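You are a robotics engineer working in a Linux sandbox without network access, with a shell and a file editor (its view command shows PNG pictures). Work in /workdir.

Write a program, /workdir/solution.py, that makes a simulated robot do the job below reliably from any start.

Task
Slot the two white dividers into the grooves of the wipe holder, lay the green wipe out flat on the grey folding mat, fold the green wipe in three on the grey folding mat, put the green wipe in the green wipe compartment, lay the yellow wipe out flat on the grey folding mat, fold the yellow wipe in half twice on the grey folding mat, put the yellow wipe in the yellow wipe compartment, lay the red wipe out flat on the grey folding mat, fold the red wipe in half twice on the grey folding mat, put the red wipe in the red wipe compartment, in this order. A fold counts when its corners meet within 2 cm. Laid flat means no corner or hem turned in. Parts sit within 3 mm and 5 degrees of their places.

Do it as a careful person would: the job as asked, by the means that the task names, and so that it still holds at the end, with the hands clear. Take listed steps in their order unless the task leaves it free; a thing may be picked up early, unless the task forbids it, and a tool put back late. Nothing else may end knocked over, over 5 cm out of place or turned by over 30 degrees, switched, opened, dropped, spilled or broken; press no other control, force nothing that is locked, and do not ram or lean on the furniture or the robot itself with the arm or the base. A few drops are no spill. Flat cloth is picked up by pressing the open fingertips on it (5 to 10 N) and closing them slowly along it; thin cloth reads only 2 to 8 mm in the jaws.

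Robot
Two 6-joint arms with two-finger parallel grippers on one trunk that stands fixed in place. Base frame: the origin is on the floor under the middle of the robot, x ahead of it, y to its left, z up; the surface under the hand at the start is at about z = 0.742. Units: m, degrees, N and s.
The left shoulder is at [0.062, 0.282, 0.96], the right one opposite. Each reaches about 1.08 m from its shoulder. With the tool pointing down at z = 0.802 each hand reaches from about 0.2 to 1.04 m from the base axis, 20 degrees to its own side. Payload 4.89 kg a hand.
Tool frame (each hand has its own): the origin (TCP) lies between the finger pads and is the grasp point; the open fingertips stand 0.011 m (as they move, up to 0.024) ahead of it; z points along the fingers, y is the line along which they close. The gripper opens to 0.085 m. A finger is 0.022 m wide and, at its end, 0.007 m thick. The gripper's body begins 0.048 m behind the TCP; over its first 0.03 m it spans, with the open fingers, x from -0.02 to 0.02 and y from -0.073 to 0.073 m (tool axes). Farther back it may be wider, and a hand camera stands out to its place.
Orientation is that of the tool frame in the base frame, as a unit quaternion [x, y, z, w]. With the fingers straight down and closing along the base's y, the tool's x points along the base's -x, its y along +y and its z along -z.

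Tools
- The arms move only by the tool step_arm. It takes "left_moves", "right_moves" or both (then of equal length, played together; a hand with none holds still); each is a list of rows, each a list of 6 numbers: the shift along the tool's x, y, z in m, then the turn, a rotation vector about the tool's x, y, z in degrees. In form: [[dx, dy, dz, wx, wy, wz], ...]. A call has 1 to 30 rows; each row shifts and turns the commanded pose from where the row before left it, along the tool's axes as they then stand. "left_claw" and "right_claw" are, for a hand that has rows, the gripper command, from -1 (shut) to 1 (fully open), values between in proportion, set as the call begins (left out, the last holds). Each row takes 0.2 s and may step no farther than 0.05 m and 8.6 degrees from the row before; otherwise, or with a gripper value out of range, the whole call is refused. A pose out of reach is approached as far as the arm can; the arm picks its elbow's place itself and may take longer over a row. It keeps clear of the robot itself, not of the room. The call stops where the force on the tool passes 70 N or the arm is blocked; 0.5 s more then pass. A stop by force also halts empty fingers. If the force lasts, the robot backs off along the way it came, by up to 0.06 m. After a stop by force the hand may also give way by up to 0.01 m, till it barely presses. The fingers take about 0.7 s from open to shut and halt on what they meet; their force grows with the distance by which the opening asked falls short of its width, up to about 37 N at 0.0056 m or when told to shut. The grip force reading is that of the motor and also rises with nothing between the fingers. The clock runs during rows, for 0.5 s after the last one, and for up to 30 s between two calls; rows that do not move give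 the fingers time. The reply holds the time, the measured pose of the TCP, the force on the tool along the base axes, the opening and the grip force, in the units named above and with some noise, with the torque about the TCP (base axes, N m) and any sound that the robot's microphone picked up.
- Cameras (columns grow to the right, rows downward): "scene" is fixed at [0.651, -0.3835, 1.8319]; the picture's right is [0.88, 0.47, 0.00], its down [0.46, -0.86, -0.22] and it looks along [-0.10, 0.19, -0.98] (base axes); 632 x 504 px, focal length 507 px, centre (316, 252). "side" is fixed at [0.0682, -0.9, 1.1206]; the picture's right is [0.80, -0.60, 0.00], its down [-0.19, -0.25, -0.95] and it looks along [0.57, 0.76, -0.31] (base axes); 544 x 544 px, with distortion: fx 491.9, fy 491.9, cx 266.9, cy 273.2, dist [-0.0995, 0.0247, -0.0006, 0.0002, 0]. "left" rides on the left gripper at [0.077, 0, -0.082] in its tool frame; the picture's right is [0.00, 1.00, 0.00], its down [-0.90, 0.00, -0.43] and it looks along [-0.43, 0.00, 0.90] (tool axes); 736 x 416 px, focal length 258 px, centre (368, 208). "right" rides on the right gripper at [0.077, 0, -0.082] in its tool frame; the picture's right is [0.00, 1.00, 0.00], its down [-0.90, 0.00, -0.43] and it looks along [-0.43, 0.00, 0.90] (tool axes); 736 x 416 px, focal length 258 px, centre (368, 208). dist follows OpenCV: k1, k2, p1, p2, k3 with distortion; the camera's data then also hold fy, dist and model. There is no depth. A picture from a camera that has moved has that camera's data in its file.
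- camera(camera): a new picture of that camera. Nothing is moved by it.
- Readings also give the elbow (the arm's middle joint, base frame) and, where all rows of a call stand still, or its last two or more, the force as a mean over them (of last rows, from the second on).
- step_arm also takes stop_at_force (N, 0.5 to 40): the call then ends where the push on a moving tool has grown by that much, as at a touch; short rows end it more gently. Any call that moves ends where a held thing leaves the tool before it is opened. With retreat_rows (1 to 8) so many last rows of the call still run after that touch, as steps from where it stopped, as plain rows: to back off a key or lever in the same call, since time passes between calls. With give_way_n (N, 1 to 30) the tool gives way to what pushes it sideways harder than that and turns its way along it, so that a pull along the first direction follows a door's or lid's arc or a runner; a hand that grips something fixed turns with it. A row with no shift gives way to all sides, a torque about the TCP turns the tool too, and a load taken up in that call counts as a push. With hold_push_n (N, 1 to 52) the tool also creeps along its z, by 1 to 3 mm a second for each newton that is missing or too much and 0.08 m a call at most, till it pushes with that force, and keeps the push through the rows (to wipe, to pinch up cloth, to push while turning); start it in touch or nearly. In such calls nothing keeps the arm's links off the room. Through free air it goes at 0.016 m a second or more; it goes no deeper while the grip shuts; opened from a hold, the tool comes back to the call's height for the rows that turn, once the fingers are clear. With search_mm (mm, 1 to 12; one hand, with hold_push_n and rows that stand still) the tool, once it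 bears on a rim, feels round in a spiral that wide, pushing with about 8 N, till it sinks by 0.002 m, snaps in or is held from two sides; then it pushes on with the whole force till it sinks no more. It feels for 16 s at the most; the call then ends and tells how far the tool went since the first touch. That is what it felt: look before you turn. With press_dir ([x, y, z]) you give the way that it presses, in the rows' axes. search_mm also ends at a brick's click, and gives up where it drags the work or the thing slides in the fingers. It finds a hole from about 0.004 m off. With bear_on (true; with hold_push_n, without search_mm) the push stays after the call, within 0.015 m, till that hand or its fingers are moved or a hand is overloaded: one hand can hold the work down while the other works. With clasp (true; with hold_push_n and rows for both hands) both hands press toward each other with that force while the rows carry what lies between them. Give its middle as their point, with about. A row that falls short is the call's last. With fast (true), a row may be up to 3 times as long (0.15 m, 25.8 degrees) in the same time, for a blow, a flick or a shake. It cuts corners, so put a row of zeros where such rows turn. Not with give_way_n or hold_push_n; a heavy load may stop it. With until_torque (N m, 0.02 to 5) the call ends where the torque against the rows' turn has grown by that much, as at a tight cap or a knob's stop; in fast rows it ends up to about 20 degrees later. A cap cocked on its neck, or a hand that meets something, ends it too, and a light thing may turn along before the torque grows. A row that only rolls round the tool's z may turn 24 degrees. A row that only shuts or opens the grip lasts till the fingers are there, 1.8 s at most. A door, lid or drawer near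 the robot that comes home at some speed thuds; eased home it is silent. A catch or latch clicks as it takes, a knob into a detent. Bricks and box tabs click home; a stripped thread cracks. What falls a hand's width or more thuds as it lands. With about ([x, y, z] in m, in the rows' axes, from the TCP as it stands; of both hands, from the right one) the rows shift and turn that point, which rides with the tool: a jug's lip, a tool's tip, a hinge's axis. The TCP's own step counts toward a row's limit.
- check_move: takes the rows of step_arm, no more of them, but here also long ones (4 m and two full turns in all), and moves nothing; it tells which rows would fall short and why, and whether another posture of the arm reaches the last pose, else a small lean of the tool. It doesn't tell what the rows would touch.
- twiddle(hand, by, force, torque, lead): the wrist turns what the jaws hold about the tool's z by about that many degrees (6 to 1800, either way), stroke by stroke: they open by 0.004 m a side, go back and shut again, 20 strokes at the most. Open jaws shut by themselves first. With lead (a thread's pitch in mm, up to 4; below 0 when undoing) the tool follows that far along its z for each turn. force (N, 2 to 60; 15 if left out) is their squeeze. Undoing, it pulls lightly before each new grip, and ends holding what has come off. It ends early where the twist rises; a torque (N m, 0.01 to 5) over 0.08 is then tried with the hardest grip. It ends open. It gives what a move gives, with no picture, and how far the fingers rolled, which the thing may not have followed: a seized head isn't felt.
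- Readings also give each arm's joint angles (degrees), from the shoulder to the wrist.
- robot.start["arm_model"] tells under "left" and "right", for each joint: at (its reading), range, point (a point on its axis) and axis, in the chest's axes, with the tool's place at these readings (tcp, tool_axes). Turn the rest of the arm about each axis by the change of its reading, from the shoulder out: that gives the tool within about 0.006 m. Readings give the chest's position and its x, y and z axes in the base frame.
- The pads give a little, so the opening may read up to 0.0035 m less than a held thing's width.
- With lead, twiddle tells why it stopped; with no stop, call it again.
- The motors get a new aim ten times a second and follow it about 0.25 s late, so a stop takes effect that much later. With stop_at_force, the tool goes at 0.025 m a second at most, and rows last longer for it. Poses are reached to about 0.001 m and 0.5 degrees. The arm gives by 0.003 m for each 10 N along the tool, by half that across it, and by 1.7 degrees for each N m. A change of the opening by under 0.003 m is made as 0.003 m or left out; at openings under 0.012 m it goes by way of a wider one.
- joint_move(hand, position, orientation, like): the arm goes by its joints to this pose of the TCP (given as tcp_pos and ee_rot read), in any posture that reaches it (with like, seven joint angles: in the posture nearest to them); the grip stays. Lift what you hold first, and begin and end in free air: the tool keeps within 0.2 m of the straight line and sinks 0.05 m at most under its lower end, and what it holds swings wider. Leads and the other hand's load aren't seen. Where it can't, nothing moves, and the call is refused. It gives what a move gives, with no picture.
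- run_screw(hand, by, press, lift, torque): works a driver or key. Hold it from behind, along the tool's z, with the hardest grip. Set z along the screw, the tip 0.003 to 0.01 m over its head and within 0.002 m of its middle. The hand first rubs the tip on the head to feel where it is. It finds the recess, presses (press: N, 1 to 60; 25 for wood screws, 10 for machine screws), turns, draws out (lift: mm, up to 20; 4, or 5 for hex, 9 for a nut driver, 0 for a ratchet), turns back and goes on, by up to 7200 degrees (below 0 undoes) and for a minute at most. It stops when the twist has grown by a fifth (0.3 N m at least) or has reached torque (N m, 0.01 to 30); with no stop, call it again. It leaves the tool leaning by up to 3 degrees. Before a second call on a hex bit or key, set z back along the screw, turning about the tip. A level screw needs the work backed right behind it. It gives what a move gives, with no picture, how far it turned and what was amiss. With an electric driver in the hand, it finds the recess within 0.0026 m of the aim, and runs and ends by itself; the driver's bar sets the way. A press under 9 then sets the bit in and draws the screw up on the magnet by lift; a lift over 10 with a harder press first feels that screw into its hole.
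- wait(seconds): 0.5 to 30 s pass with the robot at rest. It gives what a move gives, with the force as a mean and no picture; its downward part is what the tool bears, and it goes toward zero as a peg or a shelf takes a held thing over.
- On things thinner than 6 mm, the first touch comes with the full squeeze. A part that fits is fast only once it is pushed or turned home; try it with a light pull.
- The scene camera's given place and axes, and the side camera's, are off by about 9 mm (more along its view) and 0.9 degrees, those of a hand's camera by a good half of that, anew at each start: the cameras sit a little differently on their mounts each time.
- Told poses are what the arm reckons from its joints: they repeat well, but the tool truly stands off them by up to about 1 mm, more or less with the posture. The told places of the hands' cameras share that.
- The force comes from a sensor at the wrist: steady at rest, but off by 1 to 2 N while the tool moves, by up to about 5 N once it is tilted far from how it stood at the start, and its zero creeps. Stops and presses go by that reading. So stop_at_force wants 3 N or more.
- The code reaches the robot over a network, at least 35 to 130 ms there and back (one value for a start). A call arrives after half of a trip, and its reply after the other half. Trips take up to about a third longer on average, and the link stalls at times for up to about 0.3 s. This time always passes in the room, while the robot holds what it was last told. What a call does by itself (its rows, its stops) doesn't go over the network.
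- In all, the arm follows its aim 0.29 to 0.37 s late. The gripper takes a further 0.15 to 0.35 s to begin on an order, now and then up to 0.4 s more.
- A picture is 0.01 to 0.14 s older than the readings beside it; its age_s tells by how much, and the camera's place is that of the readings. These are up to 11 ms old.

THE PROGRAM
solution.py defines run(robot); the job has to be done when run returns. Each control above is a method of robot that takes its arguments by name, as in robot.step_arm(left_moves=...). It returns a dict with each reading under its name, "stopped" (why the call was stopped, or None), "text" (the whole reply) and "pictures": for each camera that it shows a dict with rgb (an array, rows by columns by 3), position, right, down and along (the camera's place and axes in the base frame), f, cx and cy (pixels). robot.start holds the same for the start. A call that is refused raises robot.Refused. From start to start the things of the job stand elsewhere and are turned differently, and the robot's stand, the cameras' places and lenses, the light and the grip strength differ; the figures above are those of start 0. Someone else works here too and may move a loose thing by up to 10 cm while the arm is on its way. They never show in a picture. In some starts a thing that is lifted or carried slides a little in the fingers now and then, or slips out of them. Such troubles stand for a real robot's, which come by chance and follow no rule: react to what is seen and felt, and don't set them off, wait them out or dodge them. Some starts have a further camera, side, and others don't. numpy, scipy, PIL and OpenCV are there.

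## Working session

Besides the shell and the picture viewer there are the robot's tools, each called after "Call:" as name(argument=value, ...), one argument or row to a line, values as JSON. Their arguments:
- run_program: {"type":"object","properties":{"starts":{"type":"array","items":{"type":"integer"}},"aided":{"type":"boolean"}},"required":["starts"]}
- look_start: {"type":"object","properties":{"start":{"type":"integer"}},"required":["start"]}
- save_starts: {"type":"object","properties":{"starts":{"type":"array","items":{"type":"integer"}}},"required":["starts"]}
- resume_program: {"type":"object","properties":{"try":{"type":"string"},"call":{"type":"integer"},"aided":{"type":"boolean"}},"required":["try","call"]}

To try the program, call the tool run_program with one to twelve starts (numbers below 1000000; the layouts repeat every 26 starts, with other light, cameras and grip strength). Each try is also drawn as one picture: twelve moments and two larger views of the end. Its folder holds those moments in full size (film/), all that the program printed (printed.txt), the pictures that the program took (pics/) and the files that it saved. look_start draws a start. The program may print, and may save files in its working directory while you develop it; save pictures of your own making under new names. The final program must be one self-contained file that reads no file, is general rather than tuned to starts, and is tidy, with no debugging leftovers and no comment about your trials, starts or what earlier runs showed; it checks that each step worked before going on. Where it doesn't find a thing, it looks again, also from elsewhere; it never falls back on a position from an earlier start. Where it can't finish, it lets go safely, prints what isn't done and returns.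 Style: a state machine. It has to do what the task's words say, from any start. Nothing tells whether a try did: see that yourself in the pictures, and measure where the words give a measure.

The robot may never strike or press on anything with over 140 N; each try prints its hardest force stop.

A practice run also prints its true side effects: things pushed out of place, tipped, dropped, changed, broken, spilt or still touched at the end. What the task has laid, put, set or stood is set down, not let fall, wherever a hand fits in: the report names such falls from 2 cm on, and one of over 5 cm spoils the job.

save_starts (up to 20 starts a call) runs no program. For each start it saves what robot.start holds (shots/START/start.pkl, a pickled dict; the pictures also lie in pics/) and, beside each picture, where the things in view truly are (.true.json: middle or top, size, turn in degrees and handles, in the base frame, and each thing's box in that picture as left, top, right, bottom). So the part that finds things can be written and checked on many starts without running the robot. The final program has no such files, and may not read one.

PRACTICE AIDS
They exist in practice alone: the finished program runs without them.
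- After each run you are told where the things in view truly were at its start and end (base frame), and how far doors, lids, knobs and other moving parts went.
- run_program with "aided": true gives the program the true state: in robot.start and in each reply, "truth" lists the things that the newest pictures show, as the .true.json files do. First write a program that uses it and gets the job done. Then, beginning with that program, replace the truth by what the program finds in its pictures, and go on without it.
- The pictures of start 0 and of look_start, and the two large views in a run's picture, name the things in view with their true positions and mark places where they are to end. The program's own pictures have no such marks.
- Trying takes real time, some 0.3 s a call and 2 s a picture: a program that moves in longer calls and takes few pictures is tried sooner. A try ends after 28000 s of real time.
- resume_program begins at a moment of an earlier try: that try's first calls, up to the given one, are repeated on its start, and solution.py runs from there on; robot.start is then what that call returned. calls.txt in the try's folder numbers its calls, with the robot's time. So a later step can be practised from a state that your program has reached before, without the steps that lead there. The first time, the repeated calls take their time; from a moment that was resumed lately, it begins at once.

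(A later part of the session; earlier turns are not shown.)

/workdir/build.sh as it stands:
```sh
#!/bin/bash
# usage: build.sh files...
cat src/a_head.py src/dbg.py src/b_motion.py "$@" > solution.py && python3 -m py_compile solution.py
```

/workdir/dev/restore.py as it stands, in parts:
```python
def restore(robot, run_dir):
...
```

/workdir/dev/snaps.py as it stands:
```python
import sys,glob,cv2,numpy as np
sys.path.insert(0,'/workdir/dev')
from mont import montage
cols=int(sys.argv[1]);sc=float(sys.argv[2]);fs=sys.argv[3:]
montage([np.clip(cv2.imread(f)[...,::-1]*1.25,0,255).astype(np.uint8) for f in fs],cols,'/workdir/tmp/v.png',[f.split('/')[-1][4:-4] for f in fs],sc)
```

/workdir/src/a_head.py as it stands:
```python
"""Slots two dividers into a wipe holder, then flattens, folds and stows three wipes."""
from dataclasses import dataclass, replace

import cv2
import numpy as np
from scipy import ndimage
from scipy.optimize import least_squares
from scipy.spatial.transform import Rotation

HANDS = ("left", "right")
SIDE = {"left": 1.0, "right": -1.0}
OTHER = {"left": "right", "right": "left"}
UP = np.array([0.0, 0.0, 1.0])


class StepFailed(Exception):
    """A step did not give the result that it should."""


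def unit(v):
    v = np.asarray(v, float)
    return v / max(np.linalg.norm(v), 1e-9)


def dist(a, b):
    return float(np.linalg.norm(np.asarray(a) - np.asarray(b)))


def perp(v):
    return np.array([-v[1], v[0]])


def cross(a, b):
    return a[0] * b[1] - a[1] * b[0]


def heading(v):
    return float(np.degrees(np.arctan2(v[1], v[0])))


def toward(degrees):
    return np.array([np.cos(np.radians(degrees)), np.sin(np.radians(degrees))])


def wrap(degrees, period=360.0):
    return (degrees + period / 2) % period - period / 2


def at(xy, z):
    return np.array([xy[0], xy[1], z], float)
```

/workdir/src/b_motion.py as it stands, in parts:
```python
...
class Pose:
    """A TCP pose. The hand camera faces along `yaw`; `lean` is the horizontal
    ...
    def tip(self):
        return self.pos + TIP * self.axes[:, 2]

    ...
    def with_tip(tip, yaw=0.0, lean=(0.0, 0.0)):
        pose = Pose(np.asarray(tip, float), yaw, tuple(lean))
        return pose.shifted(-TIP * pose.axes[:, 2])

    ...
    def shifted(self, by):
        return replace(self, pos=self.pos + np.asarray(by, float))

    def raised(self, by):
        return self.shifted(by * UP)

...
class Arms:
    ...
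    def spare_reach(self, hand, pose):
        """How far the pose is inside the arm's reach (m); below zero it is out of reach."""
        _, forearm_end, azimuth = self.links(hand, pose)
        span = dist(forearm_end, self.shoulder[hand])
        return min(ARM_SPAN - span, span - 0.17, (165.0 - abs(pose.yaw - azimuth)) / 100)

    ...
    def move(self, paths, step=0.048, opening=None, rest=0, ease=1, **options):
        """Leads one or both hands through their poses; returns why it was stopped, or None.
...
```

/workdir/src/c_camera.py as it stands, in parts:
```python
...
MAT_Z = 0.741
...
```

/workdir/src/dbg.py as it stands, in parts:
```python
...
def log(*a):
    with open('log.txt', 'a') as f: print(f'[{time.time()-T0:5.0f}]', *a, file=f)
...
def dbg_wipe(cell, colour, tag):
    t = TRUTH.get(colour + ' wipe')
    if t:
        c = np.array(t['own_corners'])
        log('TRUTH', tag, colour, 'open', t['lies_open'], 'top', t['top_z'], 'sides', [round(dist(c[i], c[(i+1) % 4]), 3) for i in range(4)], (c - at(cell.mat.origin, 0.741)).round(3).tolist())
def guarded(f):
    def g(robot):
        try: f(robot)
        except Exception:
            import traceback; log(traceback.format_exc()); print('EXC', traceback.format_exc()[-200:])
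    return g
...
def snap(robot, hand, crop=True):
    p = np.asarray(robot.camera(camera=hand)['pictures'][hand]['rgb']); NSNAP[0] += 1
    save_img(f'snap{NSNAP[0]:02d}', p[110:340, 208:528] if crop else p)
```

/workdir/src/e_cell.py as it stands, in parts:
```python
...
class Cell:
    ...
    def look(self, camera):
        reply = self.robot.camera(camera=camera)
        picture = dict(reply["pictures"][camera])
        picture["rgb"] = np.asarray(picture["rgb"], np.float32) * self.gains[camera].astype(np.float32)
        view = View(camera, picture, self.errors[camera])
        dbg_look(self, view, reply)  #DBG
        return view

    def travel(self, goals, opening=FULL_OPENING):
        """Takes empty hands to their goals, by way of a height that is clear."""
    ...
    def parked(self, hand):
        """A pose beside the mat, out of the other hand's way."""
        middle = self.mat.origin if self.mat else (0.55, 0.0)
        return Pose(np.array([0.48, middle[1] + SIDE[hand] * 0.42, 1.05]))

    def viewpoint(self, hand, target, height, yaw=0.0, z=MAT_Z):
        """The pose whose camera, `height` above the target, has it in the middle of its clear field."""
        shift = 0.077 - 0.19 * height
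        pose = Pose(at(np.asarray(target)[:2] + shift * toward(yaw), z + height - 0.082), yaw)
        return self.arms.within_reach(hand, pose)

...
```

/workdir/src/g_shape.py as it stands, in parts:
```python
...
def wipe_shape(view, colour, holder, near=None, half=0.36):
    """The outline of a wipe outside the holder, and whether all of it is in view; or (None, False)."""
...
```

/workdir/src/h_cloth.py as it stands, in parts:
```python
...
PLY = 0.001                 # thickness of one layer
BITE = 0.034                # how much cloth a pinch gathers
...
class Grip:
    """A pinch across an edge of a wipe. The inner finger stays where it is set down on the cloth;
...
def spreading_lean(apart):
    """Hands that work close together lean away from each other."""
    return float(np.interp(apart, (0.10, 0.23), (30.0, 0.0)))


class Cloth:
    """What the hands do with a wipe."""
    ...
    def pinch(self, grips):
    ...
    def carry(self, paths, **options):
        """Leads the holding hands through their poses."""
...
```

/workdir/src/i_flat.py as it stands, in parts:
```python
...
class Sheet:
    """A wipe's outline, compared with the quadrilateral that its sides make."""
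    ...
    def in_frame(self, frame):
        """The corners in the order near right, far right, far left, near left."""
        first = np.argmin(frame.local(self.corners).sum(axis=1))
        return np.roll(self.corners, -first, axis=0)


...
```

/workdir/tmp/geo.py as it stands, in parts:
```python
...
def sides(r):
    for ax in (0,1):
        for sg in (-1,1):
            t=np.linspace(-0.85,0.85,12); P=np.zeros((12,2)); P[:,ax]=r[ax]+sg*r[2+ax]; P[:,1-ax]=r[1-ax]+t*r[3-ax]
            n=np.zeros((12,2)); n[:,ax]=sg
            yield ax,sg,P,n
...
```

```bash
cd /workdir && cat src/d_survey.py src/f_dividers.py dev/restore.py dev/xp.py dev/last.sh dev/brief.sh; nproc; python3 -c "
import json;d=json.load(open('shots/0/pics/000_scene.true.json'));
for t in (d if isinstance(d,list) else d.get('things',d)): print(json.dumps(t)[:700])"
```

```text
# ---------------------------------------------------------------- the holder and the mat

# The holder's frame has its origin where the line of the grooves crosses the middle wall.
FLOOR_Z = 0.7445
RIM_Z = 0.780
LABELS = {"red": (-0.091, -0.086), "yellow": (-0.091, 0.086), "green": (0.071, 0.0)}
LABEL_HALF = (0.030, 0.055)
HOLDER_MIDDLE = (-0.020, 0.0)
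HOLDER_HALF = (0.159, 0.174)
MAT_HALF = (0.170, 0.185)
MAT_TINT = (0.975, 0.995, 1.03)
HUES = {"red": (-25.0, 17.0), "yellow": (38.0, 70.0), "green": (80.0, 175.0), "wood": (19.0, 38.0)}
CAMERA_DOUBT = {"scene": [0.007] * 3 + [0.012] * 3 + [0.01], "hand": [0.003] * 3 + [0.006] * 3 + [0.008]}


def hue_and_saturation(rgb):
    hsv = cv2.cvtColor(np.asarray(rgb, np.float32), cv2.COLOR_RGB2HSV)
    return wrap(hsv[..., 0]), hsv[..., 1]


def colour_mask(rgb, colour, least_saturation=0.24):
    hue, saturation = hue_and_saturation(rgb)
    low, high = HUES[colour]
    return (hue > low) & (hue < high) & (saturation > least_saturation) & (rgb.max(axis=-1) > 12)


def disc(radius):
    return cv2.getStructuringElement(cv2.MORPH_ELLIPSE, (2 * int(radius) + 1,) * 2)


def opened(mask, radius):
    return cv2.morphologyEx(mask.astype(np.uint8), cv2.MORPH_OPEN, disc(radius)) > 0


def closed(mask, radius):
    return cv2.morphologyEx(mask.astype(np.uint8), cv2.MORPH_CLOSE, disc(radius)) > 0


def grown(mask, radius):
    return cv2.dilate(mask.astype(np.uint8), disc(radius)) > 0


def outlines(mask):
    found, _ = cv2.findContours(mask.astype(np.uint8), cv2.RETR_EXTERNAL, cv2.CHAIN_APPROX_NONE)
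    return sorted((c[:, 0].astype(np.float32) for c in found), key=cv2.contourArea, reverse=True)


def filled(outline, shape):
    return cv2.fillPoly(np.zeros(shape, np.uint8), [np.round(outline).astype(np.int32)], 1) > 0


def whole_table(view, z=MAT_Z, cell=0.002):
    return TopView(view, (0.7, 0.0), 0.8, z, cell)


def find_holder(view):
    """The holder, from at least two of its coloured labels on their white sheets; or None."""
    top = whole_table(view, FLOOR_Z)
    _, saturation = hue_and_saturation(top.rgb)
    pale = (saturation < 0.25) & (top.rgb.min(axis=2) > 1.15 * np.median(top.rgb.mean(axis=2)[top.seen]))
    seen = {}
    for colour in LABELS:
        for outline in outlines(closed(opened(colour_mask(top.rgb, colour, 0.3), 1), 2))[:8]:
            middle, size, _ = cv2.minAreaRect(outline)
            label = filled(outline, pale.shape)
            fits = np.allclose(sorted(size), 2 * np.array(LABEL_HALF) / top.cell, rtol=0.2)
            if fits and pale[grown(label, 4) & ~grown(label, 2)].mean() > 0.5:
                seen[colour] = top.to_table(middle)
    if len(seen) < 2:
        return None
    model, found = np.array([LABELS[c] for c in seen]), np.array(list(seen.values()))
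    a, b = model - model.mean(axis=0), found - found.mean(axis=0)
    turn = np.degrees(np.arctan2(cross(a.T, b.T).sum(), (a * b).sum()))
    holder = Frame(found.mean(axis=0) - Frame(np.zeros(2), turn).direction(model.mean(axis=0)), turn)
    return holder if np.abs(holder.place(model) - found).max() < 0.012 else None


def find_mat(view):
    """The mat, as a dark grey rectangle with wood round it; or None."""
    top = whole_table(view, cell=0.005)
    _, saturation = hue_and_saturation(top.rgb)
    wood = colour_mask(top.rgb, "wood", 0.3) & top.seen
    if not wood.any():
        return None
    grey = (saturation < 0.25) & (top.rgb.max(axis=2) < 0.85 * np.median(top.rgb.max(axis=2)[wood])) & top.seen
    offsets = np.dstack(np.meshgrid(*[np.arange(-56, 57) * top.cell] * 2))
    best, mat = 1.25, None
    for turn in np.arange(-90.0, 90.0, 3.0):
        beyond = (np.abs(Frame(np.zeros(2), turn).local(offsets)) - MAT_HALF).max(axis=-1)
        inside, ring = (beyond < 0) & (beyond > -0.04), (beyond > 0) & (beyond < 0.012)
        score = (cv2.filter2D(grey.astype(np.float32), -1, inside / inside.sum())
                 + cv2.filter2D(wood.astype(np.float32), -1, ring / ring.sum()))
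        _, peak, _, place = cv2.minMaxLoc(score)
        if peak > best:
            best, mat = peak, Frame(top.to_table(place), turn)
    return mat


class Marks:
    """Points along the edges of rectangles that lie at one height in a thing's own frame."""

    def __init__(self, middles, half_size, z, spacing, shade, contrast):
        points, outward = [], []
        for middle in middles:
            corners = rectangle(middle, half_size)
            for a, b in zip(corners, np.roll(corners, -1, axis=0)):
                shares = np.linspace(0.08, 0.92, max(3, int(dist(a, b) / spacing)))
                points += [a + t * (b - a) for t in shares]
                outward += [-perp(unit(b - a))] * len(shares)
        self.points, self.outward = np.array(points), np.array(outward)
        self.z, self.shade, self.contrast = z, shade, contrast

    def misfit(self, view, frame, pixels, found):
        local = frame.local(view.on_plane(pixels[found], self.z))
        return ((local - self.points[found]) * self.outward[found]).sum(axis=1)

    def trace(self, view, frame, reaches=(0.014, 0.007, 0.004)):
        """Draws the frame onto the edges in the picture: the frame, the edge pixels, which were found."""
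        image = self.shade(view.rgb.astype(np.float32))
        for reach in reaches:
            pixels, found = find_edges(view, image, frame.place(self.points), frame.direction(self.outward),
                                       self.z, reach, self.contrast)
            start = np.array([*frame.origin, frame.turn])

            def residuals(x):
                stay = (x - start) / [0.02, 0.02, 5.0]
                return np.r_[self.misfit(view, Frame(x[:2], x[2]), pixels, found) / (reach / 5), stay]

            x = least_squares(residuals, start, loss="cauchy", x_scale=[1e-3, 1e-3, 0.3]).x
            frame = Frame(x[:2], x[2])
        return frame, pixels, found


HOLDER_MARKS = Marks(LABELS.values(), LABEL_HALF, FLOOR_Z, 0.008, lambda rgb: rgb.min(axis=2), 25)
MAT_MARKS = Marks([(0.0, 0.0)], MAT_HALF, MAT_Z, 0.015, lambda rgb: rgb[..., 0] - rgb[..., 2], 15)


def adjust(sightings, holder, mat):
    """Fits the holder, the mat and the cameras' errors to all edges seen.
    A sighting is (view, marks, pixels, found). Also gives the typical misfit."""
    cameras = sorted({view.name for view, *_ in sightings})
    doubt = np.concatenate([CAMERA_DOUBT["hand" if c in HANDS else "scene"] for c in cameras])

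    def unpack(x):
        errors = {c: x[6 + 7 * k:13 + 7 * k] for k, c in enumerate(cameras)}
        return {HOLDER_MARKS: Frame(x[:2], x[2]), MAT_MARKS: Frame(x[3:5], x[5])}, errors

    def misfits(x):
        frames, errors = unpack(x)
        return np.concatenate([marks.misfit(view.with_error(errors[view.name]), frames[marks], pixels, found)
                               for view, marks, pixels, found in sightings])

    x = np.r_[holder.origin, holder.turn, mat.origin, mat.turn, np.zeros(len(doubt))]
    scale = np.r_[[1e-3, 1e-3, 0.3] * 2, doubt]
    for noise in (0.004, 0.0007):
        x = least_squares(lambda x: np.r_[misfits(x) / noise, x[6:] / doubt], x, loss="soft_l1", x_scale=scale).x
    frames, errors = unpack(x)
    return frames[HOLDER_MARKS], frames[MAT_MARKS], errors, float(np.median(np.abs(misfits(x))))


# ---------------------------------------------------------------- dividers

DIVIDER_LENGTH, DIVIDER_THICKNESS, DIVIDER_HEIGHT = 0.164, 0.004, 0.056
RACKED_TOP = 0.808
SEATED_TOP = 0.800
GRIP_DEPTH = 0.028          # fingertips below the divider's top edge
SLOTS = (0.086, -0.086)     # their middles along the line of the grooves


def whiteness(rgb):
    """High on white, low on wood, on black and on coloured things."""
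    return 2 * rgb.min(axis=-1) - rgb.max(axis=-1)


def find_dividers(view, holder):
    """Frames (x along the length) of the top edges of the dividers that stand outside the holder."""
    top = whole_table(view, RACKED_TOP, 0.0015)
    ground = view.on_plane(view.project(top.grid), MAT_Z)
    wood = colour_mask(top.rgb, "wood", 0.3) & top.seen
    if not wood.any():
        return []
    on_table = filled(cv2.convexHull(np.argwhere(opened(wood, 3))[:, ::-1])[:, 0], wood.shape)
    tray = Frame(holder.place(HOLDER_MIDDLE), holder.turn)
    rim = view.on_plane(view.project(top.grid), RIM_Z)
    hidden = [np.all(np.abs(tray.local(p)) < np.add(HOLDER_HALF, 0.003), axis=-1) for p in (ground, rim)]
    level = 0.62 * np.median(top.rgb.max(axis=2)[wood])
    white = (whiteness(top.rgb) > level) & top.seen & on_table & ~hidden[0] & ~hidden[1]
    frames = []
    for outline in outlines(closed(white, 1)):
        corners = top.to_table(cv2.boxPoints(cv2.minAreaRect(outline)))
        along, across = sorted((corners[1] - corners[0], corners[2] - corners[1]), key=np.linalg.norm, reverse=True)
        if 0.85 < np.linalg.norm(along) / DIVIDER_LENGTH < 1.25 and np.linalg.norm(across) < 0.04:
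            middle = corners.mean(axis=0)
            away = unit(across) * np.sign(across @ (middle - view.position[:2]))
            middle = middle + away * max(0.0, np.linalg.norm(across) - DIVIDER_THICKNESS) / 2
            frames.append(Frame(middle, wrap(heading(along) - 90, 180) + 90))
    return frames


def trace_divider(view, frame, z):
    """The top edge of a divider, exactly, from a picture taken straight above it; or None."""
    image = whiteness(view.rgb)
    along = np.linspace(-0.065, 0.065, 27)
    for reach in (0.008, 0.003):
        sides = []
        for sign in (-1, 1):
            points = frame.place(np.c_[along, np.full_like(along, sign * DIVIDER_THICKNESS / 2)])
            inward = np.tile(frame.direction((0.0, -sign)), (len(along), 1))
            pixels, found = find_edges(view, image, points, inward, z, reach, 25)
            sides.append((frame.local(view.on_plane(pixels, z)), found))
        found = sides[0][1] & sides[1][1]
        if found.sum() < 12:
            return None
        slope, offset = np.polyfit(*((sides[0][0] + sides[1][0])[found] / 2).T, 1)
        frame = Frame(frame.place((0.0, offset)), frame.turn + np.degrees(slope))
    ends = np.array([(-1.0, 0.0), (1.0, 0.0)])
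    pixels, found = find_edges(view, image, frame.place(ends * DIVIDER_LENGTH / 2), frame.direction(-ends), z, 0.015, 25)
    ends = view.on_plane(pixels, z)[:, :2]
    log('trace_divider', frame, found, dist(*ends))  #DBG
    if not found.all() or abs(dist(*ends) - DIVIDER_LENGTH) > 0.006:
        return None
    return Frame(ends.mean(axis=0), frame.turn)


class Dividers:
    """Takes dividers from their rack and slots them into the holder, with the right hand."""
    HAND = "right"

    def __init__(self, cell):
        self.cell, self.arms = cell, cell.arms

    def slot(self, index):
        return Frame(self.cell.holder.place((0.0, SLOTS[index])), self.cell.holder.turn + 90)

    def look_down_on(self, frame, z):
        """A picture from straight above the length of a divider."""
        pose = Pose(at(frame.place((0.022, 0.0)), z + 0.125), frame.turn)
        self.cell.travel({self.HAND: self.arms.within_reach(self.HAND, pose, level=True)})
        return self.cell.look(self.HAND)

    def locate(self):
        """The nearest divider that still stands in the rack."""
        cell, holder = self.cell, self.cell.holder
        for camera, target in (("right", (0.2, 0.0)), ("scene", None), ("right", (0.1, 0.25)), ("right", (0.0, -0.1))):
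            pose = cell.parked("right") if target is None else cell.viewpoint("right", holder.place(target), 0.33, 90.0)
            cell.travel({"right": pose, "left": cell.parked("left")})
            frames = find_dividers(cell.look(camera), holder)
            log('dividers', frames)  #DBG
            for frame in sorted(frames, key=lambda f: dist(f.origin, holder.origin)):
                exact = trace_divider(self.look_down_on(frame, RACKED_TOP), frame, RACKED_TOP)
                if exact:
                    return exact
        raise StepFailed("no standing divider was found")

    def pick(self, frame):
        hand, arms = self.HAND, self.arms
        grasp = Pose.with_tip(at(frame.origin, RACKED_TOP - GRIP_DEPTH), frame.turn)
        log('reach', arms.spare_reach(hand, grasp), arms.spare_reach(hand, grasp.raised(0.045)))  #DBG
        self.cell.travel({hand: grasp.raised(0.045)}, opening=0.026)
        if arms.move({hand: grasp}, stop_at_force=8):
            raise StepFailed("the fingers met something above the divider")
        arms.grip([hand], 0.0)
        arms.move({hand: grasp.raised(0.042)}, step=0.015)
        if not self.holding():
            raise StepFailed("the divider did not come up with the hand")

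    def holding(self):
        return 0.001 < self.arms.opening(self.HAND) < 0.008

    def insert(self, index):
        hand, arms, slot = self.HAND, self.arms, self.slot(index)
        seated = Pose.with_tip(at(slot.origin, SEATED_TOP - GRIP_DEPTH), slot.turn)
        self.cell.look(hand)
        arms.move({hand: [seated.raised(0.050), seated.raised(0.042)]}, step=0.03, ease=2)
        self.cell.look(hand)
        arms.move({hand: seated.raised(-0.004)}, stop_at_force=8)
        arms.grip([hand], None, rest=3, hold_push_n=25)
        arms.grip([hand], 0.026)
        arms.move({hand: seated.raised(0.06)})
        log('seated', trace_divider(self.look_down_on(slot, SEATED_TOP), slot, SEATED_TOP), slot, TRUTH.get('white divider'))  #DBG



def restore(robot, run_dir):
    import glob
    k = int(run_dir.split('start')[1]) % 26
    if 'arm_model' not in robot.start:
        s0 = pickle.load(open(f'/workdir/shots/{k}/start.pkl', 'rb'))
        robot.start['arm_model'] = s0['arm_model']
        robot.start.setdefault('chest position', s0['chest position'])
    cell = Cell(robot)
    for f in sorted(glob.glob(f'/workdir/runs/{run_dir}/look*.pkl')):
        d = pickle.load(open(f, 'rb'))
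        if d['mat'] is None: continue
        cell.errors[d['name']], cell.gains[d['name']] = d['error'], d['gains']
        cell.mat, cell.holder = Frame(*d['mat']), Frame(*d['holder'])
    return cell

def ext(W): return np.sqrt(0.057**2 - (W / 2 - 0.006)**2) - 0.0567
def xpinch(cell, hand, e, n, W, off, tilt=0.0, steps=1, anchor=0.0, push=7.0, z=0.0, pics=True):
    """e: hem point, n: inward; the outer finger's inner face starts `off` outside the hem"""
    arms = cell.arms
    yaw = wrap(heading(n) + 90, 180)
    if abs(yaw) > 60: yaw = -SIDE[hand] * abs(yaw) if np.sign(yaw) == -SIDE[hand] else yaw - 180 * np.sign(yaw)
    pose = Pose.with_tip(at(e + (W / 2 - off) * n, MAT_Z + z + ext(W) + (W / 2 + 0.007) * np.sin(np.radians(tilt))), yaw, n * tilt)
    cell.travel({hand: pose.raised(0.04), OTHER[hand]: cell.parked(OTHER[hand])}, opening=W)
    arms.move({hand: pose.raised(0.004)}, step=0.02)
    arms.grip([hand], None, rest=4, hold_push_n=push); log('torque', arms.reading[hand + '_torque'])
    if pics: snap(cell.robot, hand)
    for k in range(1, steps + 1):
        w = W * (1 - k / steps)
        if anchor: arms.move({hand: arms.aim[hand].shifted(at(anchor * n * W / 2 / steps, 0))}, opening=w, rest=1, hold_push_n=push)
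        else: arms.grip([hand], w, rest=1, hold_push_n=push)
    if pics: snap(cell.robot, hand)
#!/bin/bash
# usage: last.sh pattern [cols]
R=$(ls -d runs/* | tail -1); date +%T; grep -E "$1|Trace|Error|stopped" $R/log.txt | sed -E 's/^\[ *[0-9]+\] +//; s/sides \[[^]]*\] //; s/\([0-9.]+s, real [0-9.]+\) //; s/0\.0/.0/g; s/\{.hold_push_n.: /{/' | cut -c1-${3:-170}; python3 dev/snaps.py ${2:-4} 1 $R/snap*
#!/bin/bash
# usage: brief.sh RUN pattern starts...
R=$1; PAT=$2; shift; shift
for k in "$@"; do echo "== $k"; grep -E "$PAT|Trace|Error|FAILED|limit|blocked" runs/${R}_start$k/log.txt | sed -E 's/^\[ *[0-9]+\] +//; s/sides \[[^]]*\] //; s/\([0-9.]+s, real [0-9.]+\) //; s/([^0-9])0\./\1./g; s/array//g; s/TRUTH //; s/(green|yellow|red) open //; s/, /,/g; s/ +/ /g' | cut -c1-${W:-150}; done
2
{"name": "white divider", "centre": [0.751, -0.365, 0.78], "size": [0.164, 0.004, 0.056], "yaw": -90.0, "tilt": 0, "foot_top_z": [0.752, 0.808], "box": [345, 344, 386, 421]}
{"name": "white divider", "centre": [0.795, -0.365, 0.78], "size": [0.164, 0.004, 0.056], "yaw": -90.0, "tilt": 0, "foot_top_z": [0.752, 0.808], "box": [365, 355, 406, 433]}
{"name": "green wipe", "centre": [0.797, 0.071, 0.754], "corners": [[0.725, -0.031, 0.75], [0.813, -0.041, 0.753], [0.857, 0.116, 0.751], [0.758, 0.168, 0.753]], "top_z": 0.793, "own_corners": [[0.825, 0.111, 0.741], [0.758, 0.168, 0.753], [0.774, -0.025, 0.741], [0.88, 0.017, 0.743]], "lies_open": 0.29, "box": [422, 168, 505, 259]}
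{"name": "grey folding mat", "top": [0.538, -0.005, 0.741], "size": [0.37, 0.34], "yaw": -90.0}
{"name": "green wipe compartment", "top": [0.644, -0.373, 0.744], "size": [0.34, 0.128], "yaw": -90.0}
{"name": "yellow wipe", "centre": [0.503, 0.321, 0.756], "corners": [[0.423, 0.423, 0.753], [0.456, 0.262, 0.745], [0.549, 0.222, 0.754], [0.563, 0.42, 0.754]], "top_z": 0.801, "own_corners": [[0.481, 0.269, 0.741], [0.549, 0.222, 0.754], [0.501, 0.393, 0.744], [0.45, 0.409, 0.741]], "lies_open": 0.35, "box": [368, 19, 442, 108]}
{"name": "yellow wipe compartment", "top": [0.482, -0.287, 0.744], "size": [0.168, 0.168], "yaw": -90.0}
{"name": "red wipe", "centre": [0.726, 0.407, 0.757], "corners": [[0.671, 0.46, 0.766], [0.633, 0.367, 0.76], [0.833, 0.349, 0.744], [0.765, 0.482, 0.743]], "top_z": 0.799, "own_corners": [[0.687, 0.435, 0.741], [0.633, 0.367, 0.76], [0.809, 0.396, 0.741], [0.765, 0.482, 0.743]], "lies_open": 0.26, "box": [460, 44, 540, 118]}
{"name": "red wipe compartment", "top": [0.482, -0.459, 0.744], "size": [0.168, 0.168], "yaw": -90.0}
```

View /workdir/start0/pics/000_scene.png

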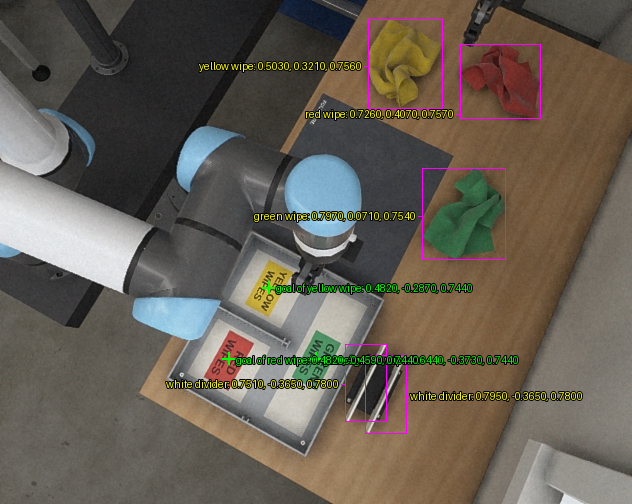

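```bash
cd /workdir && W=210 dev/brief.sh 011 'TRUTH (fold|carried|opened|pinched)|SHEET' 0 1 | tail -42; cat runs/011_start0/calls.txt | tail -32 | cut -c1-110
```

```text
== 0
opened .41 top .773 [[-.081,-.06,.009],[-.116,.117,.004],[.079,.122,.008],[-.037,.028,.02]]
SHEET [.217 .364 .142 .127] miss [-.002 .017 .02 .005] dent [.003 .006 .009 .003] .034
FAILED a hand did not get to its place
SHEET [.217 .364 .142 .127] miss [-.002 .017 .02 .005] dent [.002 .006 .01 .003] .035
opened .69 top .766 [[-.128,-.052,.004],[.126,-.055,.009],[.03,.106,.001],[-.158,.093,.003]]
SHEET [.171 .25 .271 .263] miss [.006 .004 .012 .058] dent [.01 .003 .026 .023] .004
t=90.0 l [.4612,.0983,.769] e4 F[-.2,.6,.4] o.0117 r [.4799,-.0503,.7688] e5 F[-1.3,2.5,.6] o.0112 {'hold_push_n': 7.0} stopped in row 1 (left hand): the force on the tool passed its limit at 70 N (the readings
opened .94 top .757 [[.109,-.126,.013],[-.141,-.12,.011],[-.146,.15,.001],[.109,.143,.015]]
SHEET [.279 .275 .274 .27 ] miss [ .005 .008 -.001 .002] dent [.002 .001 .004 .001] .011
pinched .9 top .757 [[.106,-.125,.016],[-.127,-.123,.011],[-.136,.148,.002],[.113,.139,.001]]
carried .47 top .763 [[-.099,-.125,.021],[-.128,-.12,.011],[-.136,.148,.001],[-.094,.141,.004]]
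opened .46 top .761 [[-.076,-.121,.014],[-.129,-.122,.011],[-.136,.148,.001],[-.088,.146,.007]]
fold1 .45 top .76 [[-.139,-.12,.008],[-.146,-.125,.005],[-.136,.148,.001],[-.146,.144,.019]]
SHEET [.278 .114 .288 .138] miss [-.001 .002 .004 .006] dent [.006 .001 .002 .001]
pinched .44 top .768 [[-.142,-.119,.022],[-.135,-.112,.012],[-.136,.148,.001],[-.145,.144,.019]]
carried .32 top .772 [[-.197,.135,.021],[-.139,.103,.02],[-.136,.148,.001],[-.193,.146,.006]]
opened .32 top .773 [[-.209,.134,.001],[-.146,.137,.016],[-.136,.148,.001],[-.192,.147,.007]]
fold2 .33 top .764 [[-.21,.134,-.004],[-.156,.145,.009],[-.136,.148,.001],[-.193,.148,.001]]
SHEET [.14 .164 .144 .165] miss [.002 .003 .005 .014] dent [-. .003 .001 .011]
== 1
opened .43 top .792 [[-.017,.117,.001],[.112,.183,.035],[.044,-.043,.003],[-.176,.077,.0]]
SHEET [ .255 .309 11.846 11.49 ] miss [ .012 .011 .06 11.499] dent [.004 .019 9.722 9.775] 11.227
opened .76 top .766 [[-.041,.203,.004],[.072,.134,.001],[.105,-.133,.001],[-.134,-.056,.001]]
SHEET [.312 .543 .162 .287] miss [.01 .045 .167 .006] dent [.008 .093 .142 .002] .066
opened .95 top .757 [[.116,.147,.016],[-.139,.148,.001],[-.143,-.128,.012],[.114,-.121,.015]]
SHEET [.282 .282 .279 .272] miss [ .008 .004 -. .003] dent [.002 .001 .004 .002] .0
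pinched .89 top .765 [[.113,.119,.024],[-.138,.144,.001],[-.132,-.133,.011],[.121,-.115,.017]]
carried .5 top .762 [[-.123,.136,.021],[-.138,.144,.001],[-.131,-.133,.012],[-.113,-.126,.017]]
opened .56 top .769 [[-.105,.145,.015],[-.151,.143,.001],[-.134,-.134,.006],[-.112,-.124,.003]]
fold1 .52 top .76 [[-.194,.147,.012],[-.209,.135,-.022],[-.155,-.132,.007],[-.157,-.122,.009]]
SHEET [.286 .146 .287 .123] miss [ .011 .012 -. .006] dent [.006 .001 .001 .003]
pinched .49 top .759 [[-.196,.145,.011],[-.209,.135,-.022],[-.148,-.12,.011],[-.158,-.106,.017]]
carried .36 top .774 [[-.197,.144,.011],[-.209,.135,-.022],[-.207,-.039,-.019],[-.175,.109,.017]]
opened .37 top .776 [[-.197,.145,.011],[-.208,.135,-.022],[-.208,-.044,-.017],[-.174,.14,.023]]
fold2 .35 top .773 [[-.197,.148,.009],[-.209,.135,-.022],[-.196,-.004,-.021],[-.172,.179,.006]]
SHEET [.166 .13 .112 .239] miss [.007 .001 .004 .014] dent [.001 .002 .006 . ]
59 103.2 s step_arm
60 104.9 s step_arm
61 107.6 s step_arm
62 108.5 s step_arm
63 110.4 s step_arm
64 110.5 s camera
65 113.4 s step_arm
66 114.5 s step_arm
67 115.8 s step_arm
68 117.5 s step_arm
69 118.9 s step_arm
70 120.4 s step_arm
71 121.3 s step_arm
72 125.2 s step_arm
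73 127.6 s step_arm
74 130.2 s step_arm
75 131.1 s step_arm
76 133.0 s step_arm
77 133.0 s camera
78 136.0 s step_arm
79 137.1 s step_arm
80 138.3 s step_arm
81 139.8 s step_arm
82 141.3 s step_arm
83 142.8 s step_arm
84 143.7 s step_arm
85 147.6 s step_arm
86 149.3 s step_arm
87 151.9 s step_arm
88 152.8 s step_arm
89 155.1 s step_arm
90 155.1 s camera
```

```bash
cd /workdir && cat > dev/common.py <<'EOF'

P = dict(open=0.05, gap=3.5, short=0.004, arc=0.75, hold=0.018, inset=0.03, colour='green')
def observe(cell, colour, tag, hand='left'):
    cell.travel({hand: cell.viewpoint(hand, cell.mat.origin, 0.45), OTHER[hand]: cell.parked(OTHER[hand])})
    v = cell.look(hand); dbg_wipe(cell, colour, tag)
    return wipe_shape(v, colour, cell.holder, cell.mat.origin)[0]
def sideshot(cell, hand, target, yaw, crop=(40, 300, 128, 608)):
    """oblique picture"""
    pose = Pose(at(np.asarray(target) - 0.17 * toward(yaw), MAT_Z + 0.05), yaw, 55 * toward(yaw))
    pose = Pose(at(np.asarray(target) - 0.15 * toward(yaw), MAT_Z + 0.07), yaw, 50 * toward(yaw))
    cell.travel({hand: pose, OTHER[hand]: cell.parked(OTHER[hand])})
    snap(cell.robot, hand, False)
EOF
cat > dev/e10.py <<'EOF'
def turn_over(cloth, grips, targets, layers, phi, short, W):
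    arms = cloth.arms
    paths, ways = {}, {}
    for h, grip in grips.items():
        ways[h] = unit(targets[h] - grip.edge)
        start, end = arms.aim[h].tip[:2], targets[h] - (BITE + short) * ways[h]
        radius, lean = dist(start, end) / 2, grip.lean * toward(grip.yaw)
        paths[h] = [Pose.with_tip(at((start + end) / 2 - np.cos(a) * (end - start) / 2,
                                     MAT_Z + (layers + 7) * PLY + P['arc'] * radius * np.sin(a)), grip.yaw, lean - phi * min(1, a / 2.4) * ways[h])
                    for a in np.linspace(0.0, np.pi, 9)[1:]]
        log('spare', h, [round(arms.spare_reach(h, p), 3) for p in paths[h]])
    cloth.carry(paths, step=0.025)
    dbg_wipe(cloth.cell, P['colour'], 'carried'); snap(cloth.cell.robot, 'right')
    arms.move({h: arms.aim[h].raised(W / 2 * np.sin(np.radians(phi))) for h in grips}, opening=W, rest=1)
    dbg_wipe(cloth.cell, P['colour'], 'opened'); snap(cloth.cell.robot, 'right')
    arms.move({h: [arms.aim[h].shifted(at(0.025 * ways[h], 0.012)), arms.aim[h].shifted(at(0.04 * ways[h], 0.06))] for h in grips}, step=0.015)
    dbg_wipe(cloth.cell, P['colour'], 'left'); snap(cloth.cell.robot, 'right')

def fold(cell, cloth, a, b, ta, tb, layers, inset, **kw):
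    u, w = unit(b - a), unit(tb - ta); n = perp(u) * np.sign(perp(u) @ (ta - a))
    grips = {'left': Grip(a + inset * u, n, heading(u), layers, spreading_lean(dist(a, b) - 2 * inset)), 'right': Grip(b - inset * u, n, heading(-u), layers, spreading_lean(dist(a, b) - 2 * inset))}
    cloth.pinch(grips); dbg_wipe(cell, P['colour'], 'pinched'); snap(cell.robot, 'right')
    turn_over(cloth, grips, {'left': ta + inset * w, 'right': tb - inset * w}, 2 * layers, **kw)

def run(robot):
    cell = restore(robot, '011_start0'); cloth = Cloth(cell); colour = 'green'
    log(cell.mat)
    s = Sheet(observe(cell, colour, 'flat'))
    nr, fr, fl, nl = s.in_frame(cell.mat)
    fold(cell, cloth, nl, nr, fl, fr, 1, 0.02, phi=45, short=0.004, W=0.02)
    s = Sheet(observe(cell, colour, 'fold1')); log('SHEET', s.sides.round(3), 'miss', s.missing.round(3), 'dent', s.dents.round(3))
run = guarded(run)
EOF
./build.sh src/[c-i]_*.py dev/restore.py dev/common.py dev/e10.py; grep -n "camera" runs/011_start0/calls.txt | tail -4;  grep -n "camera" runs/011_start1/calls.txt | tail -4
```

```text
50:50 82.0 s camera
64:64 110.5 s camera
77:77 133.0 s camera
90:90 155.1 s camera
44:44 74.1 s camera
58:58 103.1 s camera
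71:71 125.7 s camera
84:84 148.4 s camera
```

Call:
resume_program(
  try="011_start0",
  call=64,
  aided=true,
)

```text
start 0: the program ran to its end; ended at 132 s after 17 calls; force stops 1, the hardest at 70 N; side effects: none; picture: runs/012_start0/film.png
truly, at the start (base frame, m): white divider middle [0.751, -0.365, 0.78], turned -90.0 degrees; white divider middle [0.795, -0.365, 0.78], turned -90.0 degrees; green wipe middle [0.797, 0.071, 0.754], its own corners [[0.825, 0.111, 0.741], [0.758, 0.168, 0.753], [0.774, -0.025, 0.741], [0.88, 0.017, 0.743]], 29% lying open; grey folding mat top [0.538, -0.005, 0.741], turned -90.0 degrees; green wipe compartment top [0.644, -0.373, 0.744], turned -90.0 degrees; yellow wipe middle [0.503, 0.321, 0.756], its own corners [[0.481, 0.269, 0.741], [0.549, 0.222, 0.754], [0.501, 0.393, 0.744], [0.45, 0.409, 0.741]], 35% lying open; yellow wipe compartment top [0.482, -0.287, 0.744], turned -90.0 degrees; red wipe middle [0.726, 0.407, 0.757], its own corners [[0.687, 0.435, 0.741], [0.633, 0.367, 0.76], [0.809, 0.396, 0.741], [0.765, 0.482, 0.743]], 26% lying open; red wipe compartment top [0.482, -0.459, 0.744], turned -90.0 degrees
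truly, at the end (base frame, m): white divider middle [0.751, -0.365, 0.78], turned -90.0 degrees; white divider middle [0.795, -0.365, 0.78], turned -90.0 degrees; green wipe middle [0.607, 0.005, 0.745], its own corners [[0.673, -0.13, 0.754], [0.667, -0.122, 0.751], [0.667, 0.142, 0.756], [0.674, 0.138, 0.745]], 48% lying open; grey folding mat top [0.538, -0.005, 0.741], turned -90.0 degrees; green wipe compartment top [0.644, -0.373, 0.744], turned -90.0 degrees; yellow wipe middle [0.503, 0.321, 0.756], its own corners [[0.481, 0.269, 0.741], [0.549, 0.222, 0.754], [0.501, 0.393, 0.744], [0.45, 0.409, 0.741]], 35% lying open; yellow wipe compartment top [0.482, -0.287, 0.744], turned -90.0 degrees; red wipe middle [0.726, 0.407, 0.757], its own corners [[0.687, 0.435, 0.741], [0.633, 0.367, 0.76], [0.809, 0.396, 0.741], [0.765, 0.482, 0.743]], 26% lying open; red wipe compartment top [0.482, -0.459, 0.744], turned -90.0 degrees
```

```bash
cd /workdir && dev/last.sh 'TRUTH|SHEET|spare|Frame|limit' 4 200
```

```text
15:12:17
Frame(origin=array([ 0.5369, -.0046]), turn=np.float64(.005534105024603687))
TRUTH flat green open 0.95 top 0.756 [[0.137, -0.124, .012], [-0.128, -0.122, .011], [-0.138, 0.148, .001], [0.136, 0.142, .009]]
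TRUTH pinched green open 0.87 top 0.764 [[0.137, -0.125, .013], [-0.105, -0.112, .015], [-0.109, 0.145, .001], [0.135, 0.143, .009]]
spare left [0.23, 0.285, 0.293, 0.227, 0.163, 0.106, .086, .081]
spare right [0.243, 0.298, 0.28, 0.214, 0.15, .093, .073, .068]
TRUTH carried green open 0.47 top 0.774 [[0.137, -0.125, .012], [0.108, -0.112, .031], [.089, 0.143, .021], [0.135, 0.143, .009]]
TRUTH opened green open 0.47 top 0.784 [[0.137, -0.125, .012], [0.108, -0.107, .041], [.099, 0.14, .043], [0.135, 0.143, .009]]
TRUTH left green open 0.48 top 0.759 [[0.136, -0.125, .013], [0.13, -0.117, .01], [0.13, 0.147, .015], [0.137, 0.143, .004]]
TRUTH fold1 green open 0.48 top 0.759 [[0.136, -0.125, .013], [0.13, -0.117, .01], [0.13, 0.147, .015], [0.137, 0.143, .004]]
SHEET [0.282 0.136 0.281 0.139] miss [ .003  .005  .003 -0.   ] dent [.001 0.    .003 .001]
```

View /workdir/tmp/v.png

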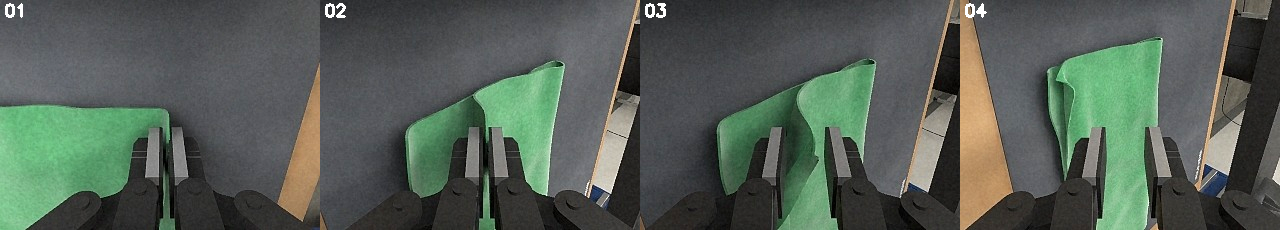

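```bash
cd /workdir && python3 - <<'EOF'
s=open('dev/e10.py').read()
i=s.index('def run(robot):')
s=s[:i]+'''def run(robot):
    cell = restore(robot, '011_start0'); cloth = Cloth(cell); colour = 'green'
    s = Sheet(observe(cell, colour, 'fold1'))
    nr, fr, fl, nl = s.in_frame(cell.mat)
    e = fr + 0.05 * unit(nr - fr); t = fl + 0.05 * unit(nl - fl)
    g = {'left': Grip(e, perp(unit(fr - nr)), heading(fr - nr), 2)}
    cloth.pinch(g); dbg_wipe(cell, colour, 'pinched'); snap(robot, 'left'); turn_over(cloth, g, {'left': t}, 4, phi=45, short=0.002, W=0.022)
    s = Sheet(observe(cell, colour, 'fold2')); log('SHEET', s.sides.round(3), 'miss', s.missing.round(3), 'dent', s.dents.round(3))
    for yaw in (0, -90): sideshot(cell, 'left', s.middle, yaw)
run = guarded(run)
'''
s=s.replace("snap(cloth.cell.robot, 'right')","snap(cloth.cell.robot, h)")
open('dev/e10.py','w').write(s)
EOF
sed -i 's/snap(cell.robot, hand, False)/snap(cell.robot, hand, (slice(20, 250), slice(208, 528)))/' dev/common.py
python3 - <<'EOF'
s=open('/workdir/src/dbg.py').read()
s=s.replace("p[110:340, 208:528] if crop else p","p[110:340, 208:528] if crop is True else p[crop] if crop else p")
open('/workdir/src/dbg.py','w').write(s)
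EOF
./build.sh src/[c-i]_*.py dev/restore.py dev/common.py dev/e10.py; tail -3 runs/012_start0/calls.txt
```

```text
79 129.7 s camera
80 132.0 s step_arm
81 132.1 s camera
```

Call:
resume_program(
  try="012_start0",
  call=81,
  aided=true,
)

```text
start 0: the program ran to its end; ended at 159 s after 24 calls; force stops 0; side effects: none; picture: runs/013_start0/film.png
truly, at the start (base frame, m): white divider middle [0.751, -0.365, 0.78], turned -90.0 degrees; white divider middle [0.795, -0.365, 0.78], turned -90.0 degrees; green wipe middle [0.797, 0.071, 0.754], its own corners [[0.825, 0.111, 0.741], [0.758, 0.168, 0.753], [0.774, -0.025, 0.741], [0.88, 0.017, 0.743]], 29% lying open; grey folding mat top [0.538, -0.005, 0.741], turned -90.0 degrees; green wipe compartment top [0.644, -0.373, 0.744], turned -90.0 degrees; yellow wipe middle [0.503, 0.321, 0.756], its own corners [[0.481, 0.269, 0.741], [0.549, 0.222, 0.754], [0.501, 0.393, 0.744], [0.45, 0.409, 0.741]], 35% lying open; yellow wipe compartment top [0.482, -0.287, 0.744], turned -90.0 degrees; red wipe middle [0.726, 0.407, 0.757], its own corners [[0.687, 0.435, 0.741], [0.633, 0.367, 0.76], [0.809, 0.396, 0.741], [0.765, 0.482, 0.743]], 26% lying open; red wipe compartment top [0.482, -0.459, 0.744], turned -90.0 degrees
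truly, at the end (base frame, m): white divider middle [0.751, -0.365, 0.78], turned -90.0 degrees; white divider middle [0.795, -0.365, 0.78], turned -90.0 degrees; green wipe middle [0.608, 0.077, 0.746], its own corners [[0.674, 0.133, 0.751], [0.662, 0.136, 0.764], [0.668, 0.147, 0.754], [0.675, 0.138, 0.742]], 27% lying open; grey folding mat top [0.538, -0.005, 0.741], turned -90.0 degrees; green wipe compartment top [0.644, -0.373, 0.744], turned -90.0 degrees; yellow wipe middle [0.503, 0.321, 0.756], its own corners [[0.481, 0.269, 0.741], [0.549, 0.222, 0.754], [0.501, 0.393, 0.744], [0.45, 0.409, 0.741]], 35% lying open; yellow wipe compartment top [0.482, -0.287, 0.744], turned -90.0 degrees; red wipe middle [0.726, 0.407, 0.757], its own corners [[0.687, 0.435, 0.741], [0.633, 0.367, 0.76], [0.809, 0.396, 0.741], [0.765, 0.482, 0.743]], 26% lying open; red wipe compartment top [0.482, -0.459, 0.744], turned -90.0 degrees
```

```bash
cd /workdir && dev/last.sh 'TRUTH|SHEET|limit' 3 200
```

```text
15:14:49
TRUTH fold1 green open 0.48 top 0.759 [[0.136, -0.125, .013], [0.13, -0.117, .01], [0.13, 0.147, .015], [0.137, 0.143, .004]]
TRUTH pinched green open 0.45 top 0.765 [[0.115, -0.119, .023], [0.117, -0.114, .019], [0.129, 0.145, .018], [0.137, 0.143, .004]]
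TRUTH carried green open 0.26 top 0.781 [[0.122, 0.119, .04], [0.119, 0.12, .033], [0.129, 0.145, .017], [0.137, 0.143, .004]]
TRUTH opened green open 0.26 top 0.777 [[0.126, 0.129, .031], [0.128, 0.137, .028], [0.13, 0.15, .016], [0.137, 0.143, .004]]
TRUTH left green open 0.27 top 0.765 [[0.137, 0.138, .01], [0.125, 0.141, .023], [0.131, 0.152, .013], [0.138, 0.143, .001]]
TRUTH fold2 green open 0.27 top 0.765 [[0.137, 0.138, .01], [0.125, 0.141, .023], [0.131, 0.152, .013], [0.138, 0.143, .001]]
SHEET [0.144 0.145 0.144 0.148] miss [.005 .006 .005 .008] dent [.001 .002 .002 .001]
```

View /workdir/tmp/v.png

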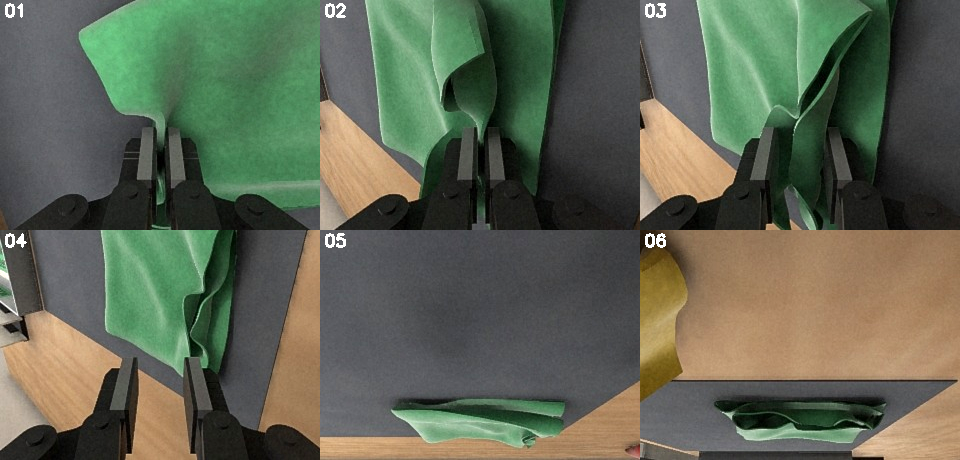

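```bash
cd /workdir && python3 - <<'EOF'
s=open('dev/e10.py').read()
i=s.index('def run(robot):')
s=s[:i]+'''def press(cell, hand, p, force, rest, yaw=0.0):
    arms = cell.arms
    pose = Pose.with_tip(at(p, MAT_Z + 0.003), yaw)
    cell.travel({hand: pose.raised(0.04), OTHER[hand]: cell.parked(OTHER[hand])}, opening=0.0)
    arms.move({hand: pose}, step=0.015)
    arms.grip([hand], None, rest=rest, hold_push_n=force); dbg_wipe(cell, 'green', 'pressed')
    arms.move({hand: pose.raised(0.04)}, step=0.02); dbg_wipe(cell, 'green', 'lifted')

def run(robot):
    cell = restore(robot, '011_start0'); cloth = Cloth(cell); colour = 'green'
    s = Sheet(observe(cell, colour, 'flat'))
    nr, fr, fl, nl = s.in_frame(cell.mat)
    press(cell, 'left', fl + np.array([-0.012, -0.012]), 15, 14)
    press(cell, 'right', fr + np.array([-0.018, 0.012]), 30, 14)
    fold(cell, cloth, nl, nr, fl, fr, 1, 0.06, phi=45, short=0.002, W=0.02)
    s = Sheet(observe(cell, colour, 'fold1')); log('SHEET', s.sides.round(3), 'miss', s.missing.round(3), 'dent', s.dents.round(3))
run = guarded(run)
'''
open('dev/e10.py','w').write(s)
EOF
./build.sh src/[c-i]_*.py dev/restore.py dev/common.py dev/e10.py
```

```text
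(no output)
```

Call:
resume_program(
  try="011_start0",
  call=64,
  aided=true,
)

```text
start 0: the program ran to its end; ended at 149 s after 28 calls; force stops 1, the hardest at 70 N; side effects: none; picture: runs/014_start0/film.png
truly, at the start (base frame, m): white divider middle [0.751, -0.365, 0.78], turned -90.0 degrees; white divider middle [0.795, -0.365, 0.78], turned -90.0 degrees; green wipe middle [0.797, 0.071, 0.754], its own corners [[0.825, 0.111, 0.741], [0.758, 0.168, 0.753], [0.774, -0.025, 0.741], [0.88, 0.017, 0.743]], 29% lying open; grey folding mat top [0.538, -0.005, 0.741], turned -90.0 degrees; green wipe compartment top [0.644, -0.373, 0.744], turned -90.0 degrees; yellow wipe middle [0.503, 0.321, 0.756], its own corners [[0.481, 0.269, 0.741], [0.549, 0.222, 0.754], [0.501, 0.393, 0.744], [0.45, 0.409, 0.741]], 35% lying open; yellow wipe compartment top [0.482, -0.287, 0.744], turned -90.0 degrees; red wipe middle [0.726, 0.407, 0.757], its own corners [[0.687, 0.435, 0.741], [0.633, 0.367, 0.76], [0.809, 0.396, 0.741], [0.765, 0.482, 0.743]], 26% lying open; red wipe compartment top [0.482, -0.459, 0.744], turned -90.0 degrees
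truly, at the end (base frame, m): white divider middle [0.751, -0.365, 0.78], turned -90.0 degrees; white divider middle [0.795, -0.365, 0.78], turned -90.0 degrees; green wipe middle [0.606, 0.005, 0.745], its own corners [[0.671, -0.133, 0.753], [0.664, -0.119, 0.747], [0.669, 0.135, 0.749], [0.677, 0.139, 0.747]], 48% lying open; grey folding mat top [0.538, -0.005, 0.741], turned -90.0 degrees; green wipe compartment top [0.644, -0.373, 0.744], turned -90.0 degrees; yellow wipe middle [0.503, 0.321, 0.756], its own corners [[0.481, 0.269, 0.741], [0.549, 0.222, 0.754], [0.501, 0.393, 0.744], [0.45, 0.409, 0.741]], 35% lying open; yellow wipe compartment top [0.482, -0.287, 0.744], turned -90.0 degrees; red wipe middle [0.726, 0.407, 0.757], its own corners [[0.687, 0.435, 0.741], [0.633, 0.367, 0.76], [0.809, 0.396, 0.741], [0.765, 0.482, 0.743]], 26% lying open; red wipe compartment top [0.482, -0.459, 0.744], turned -90.0 degrees
```

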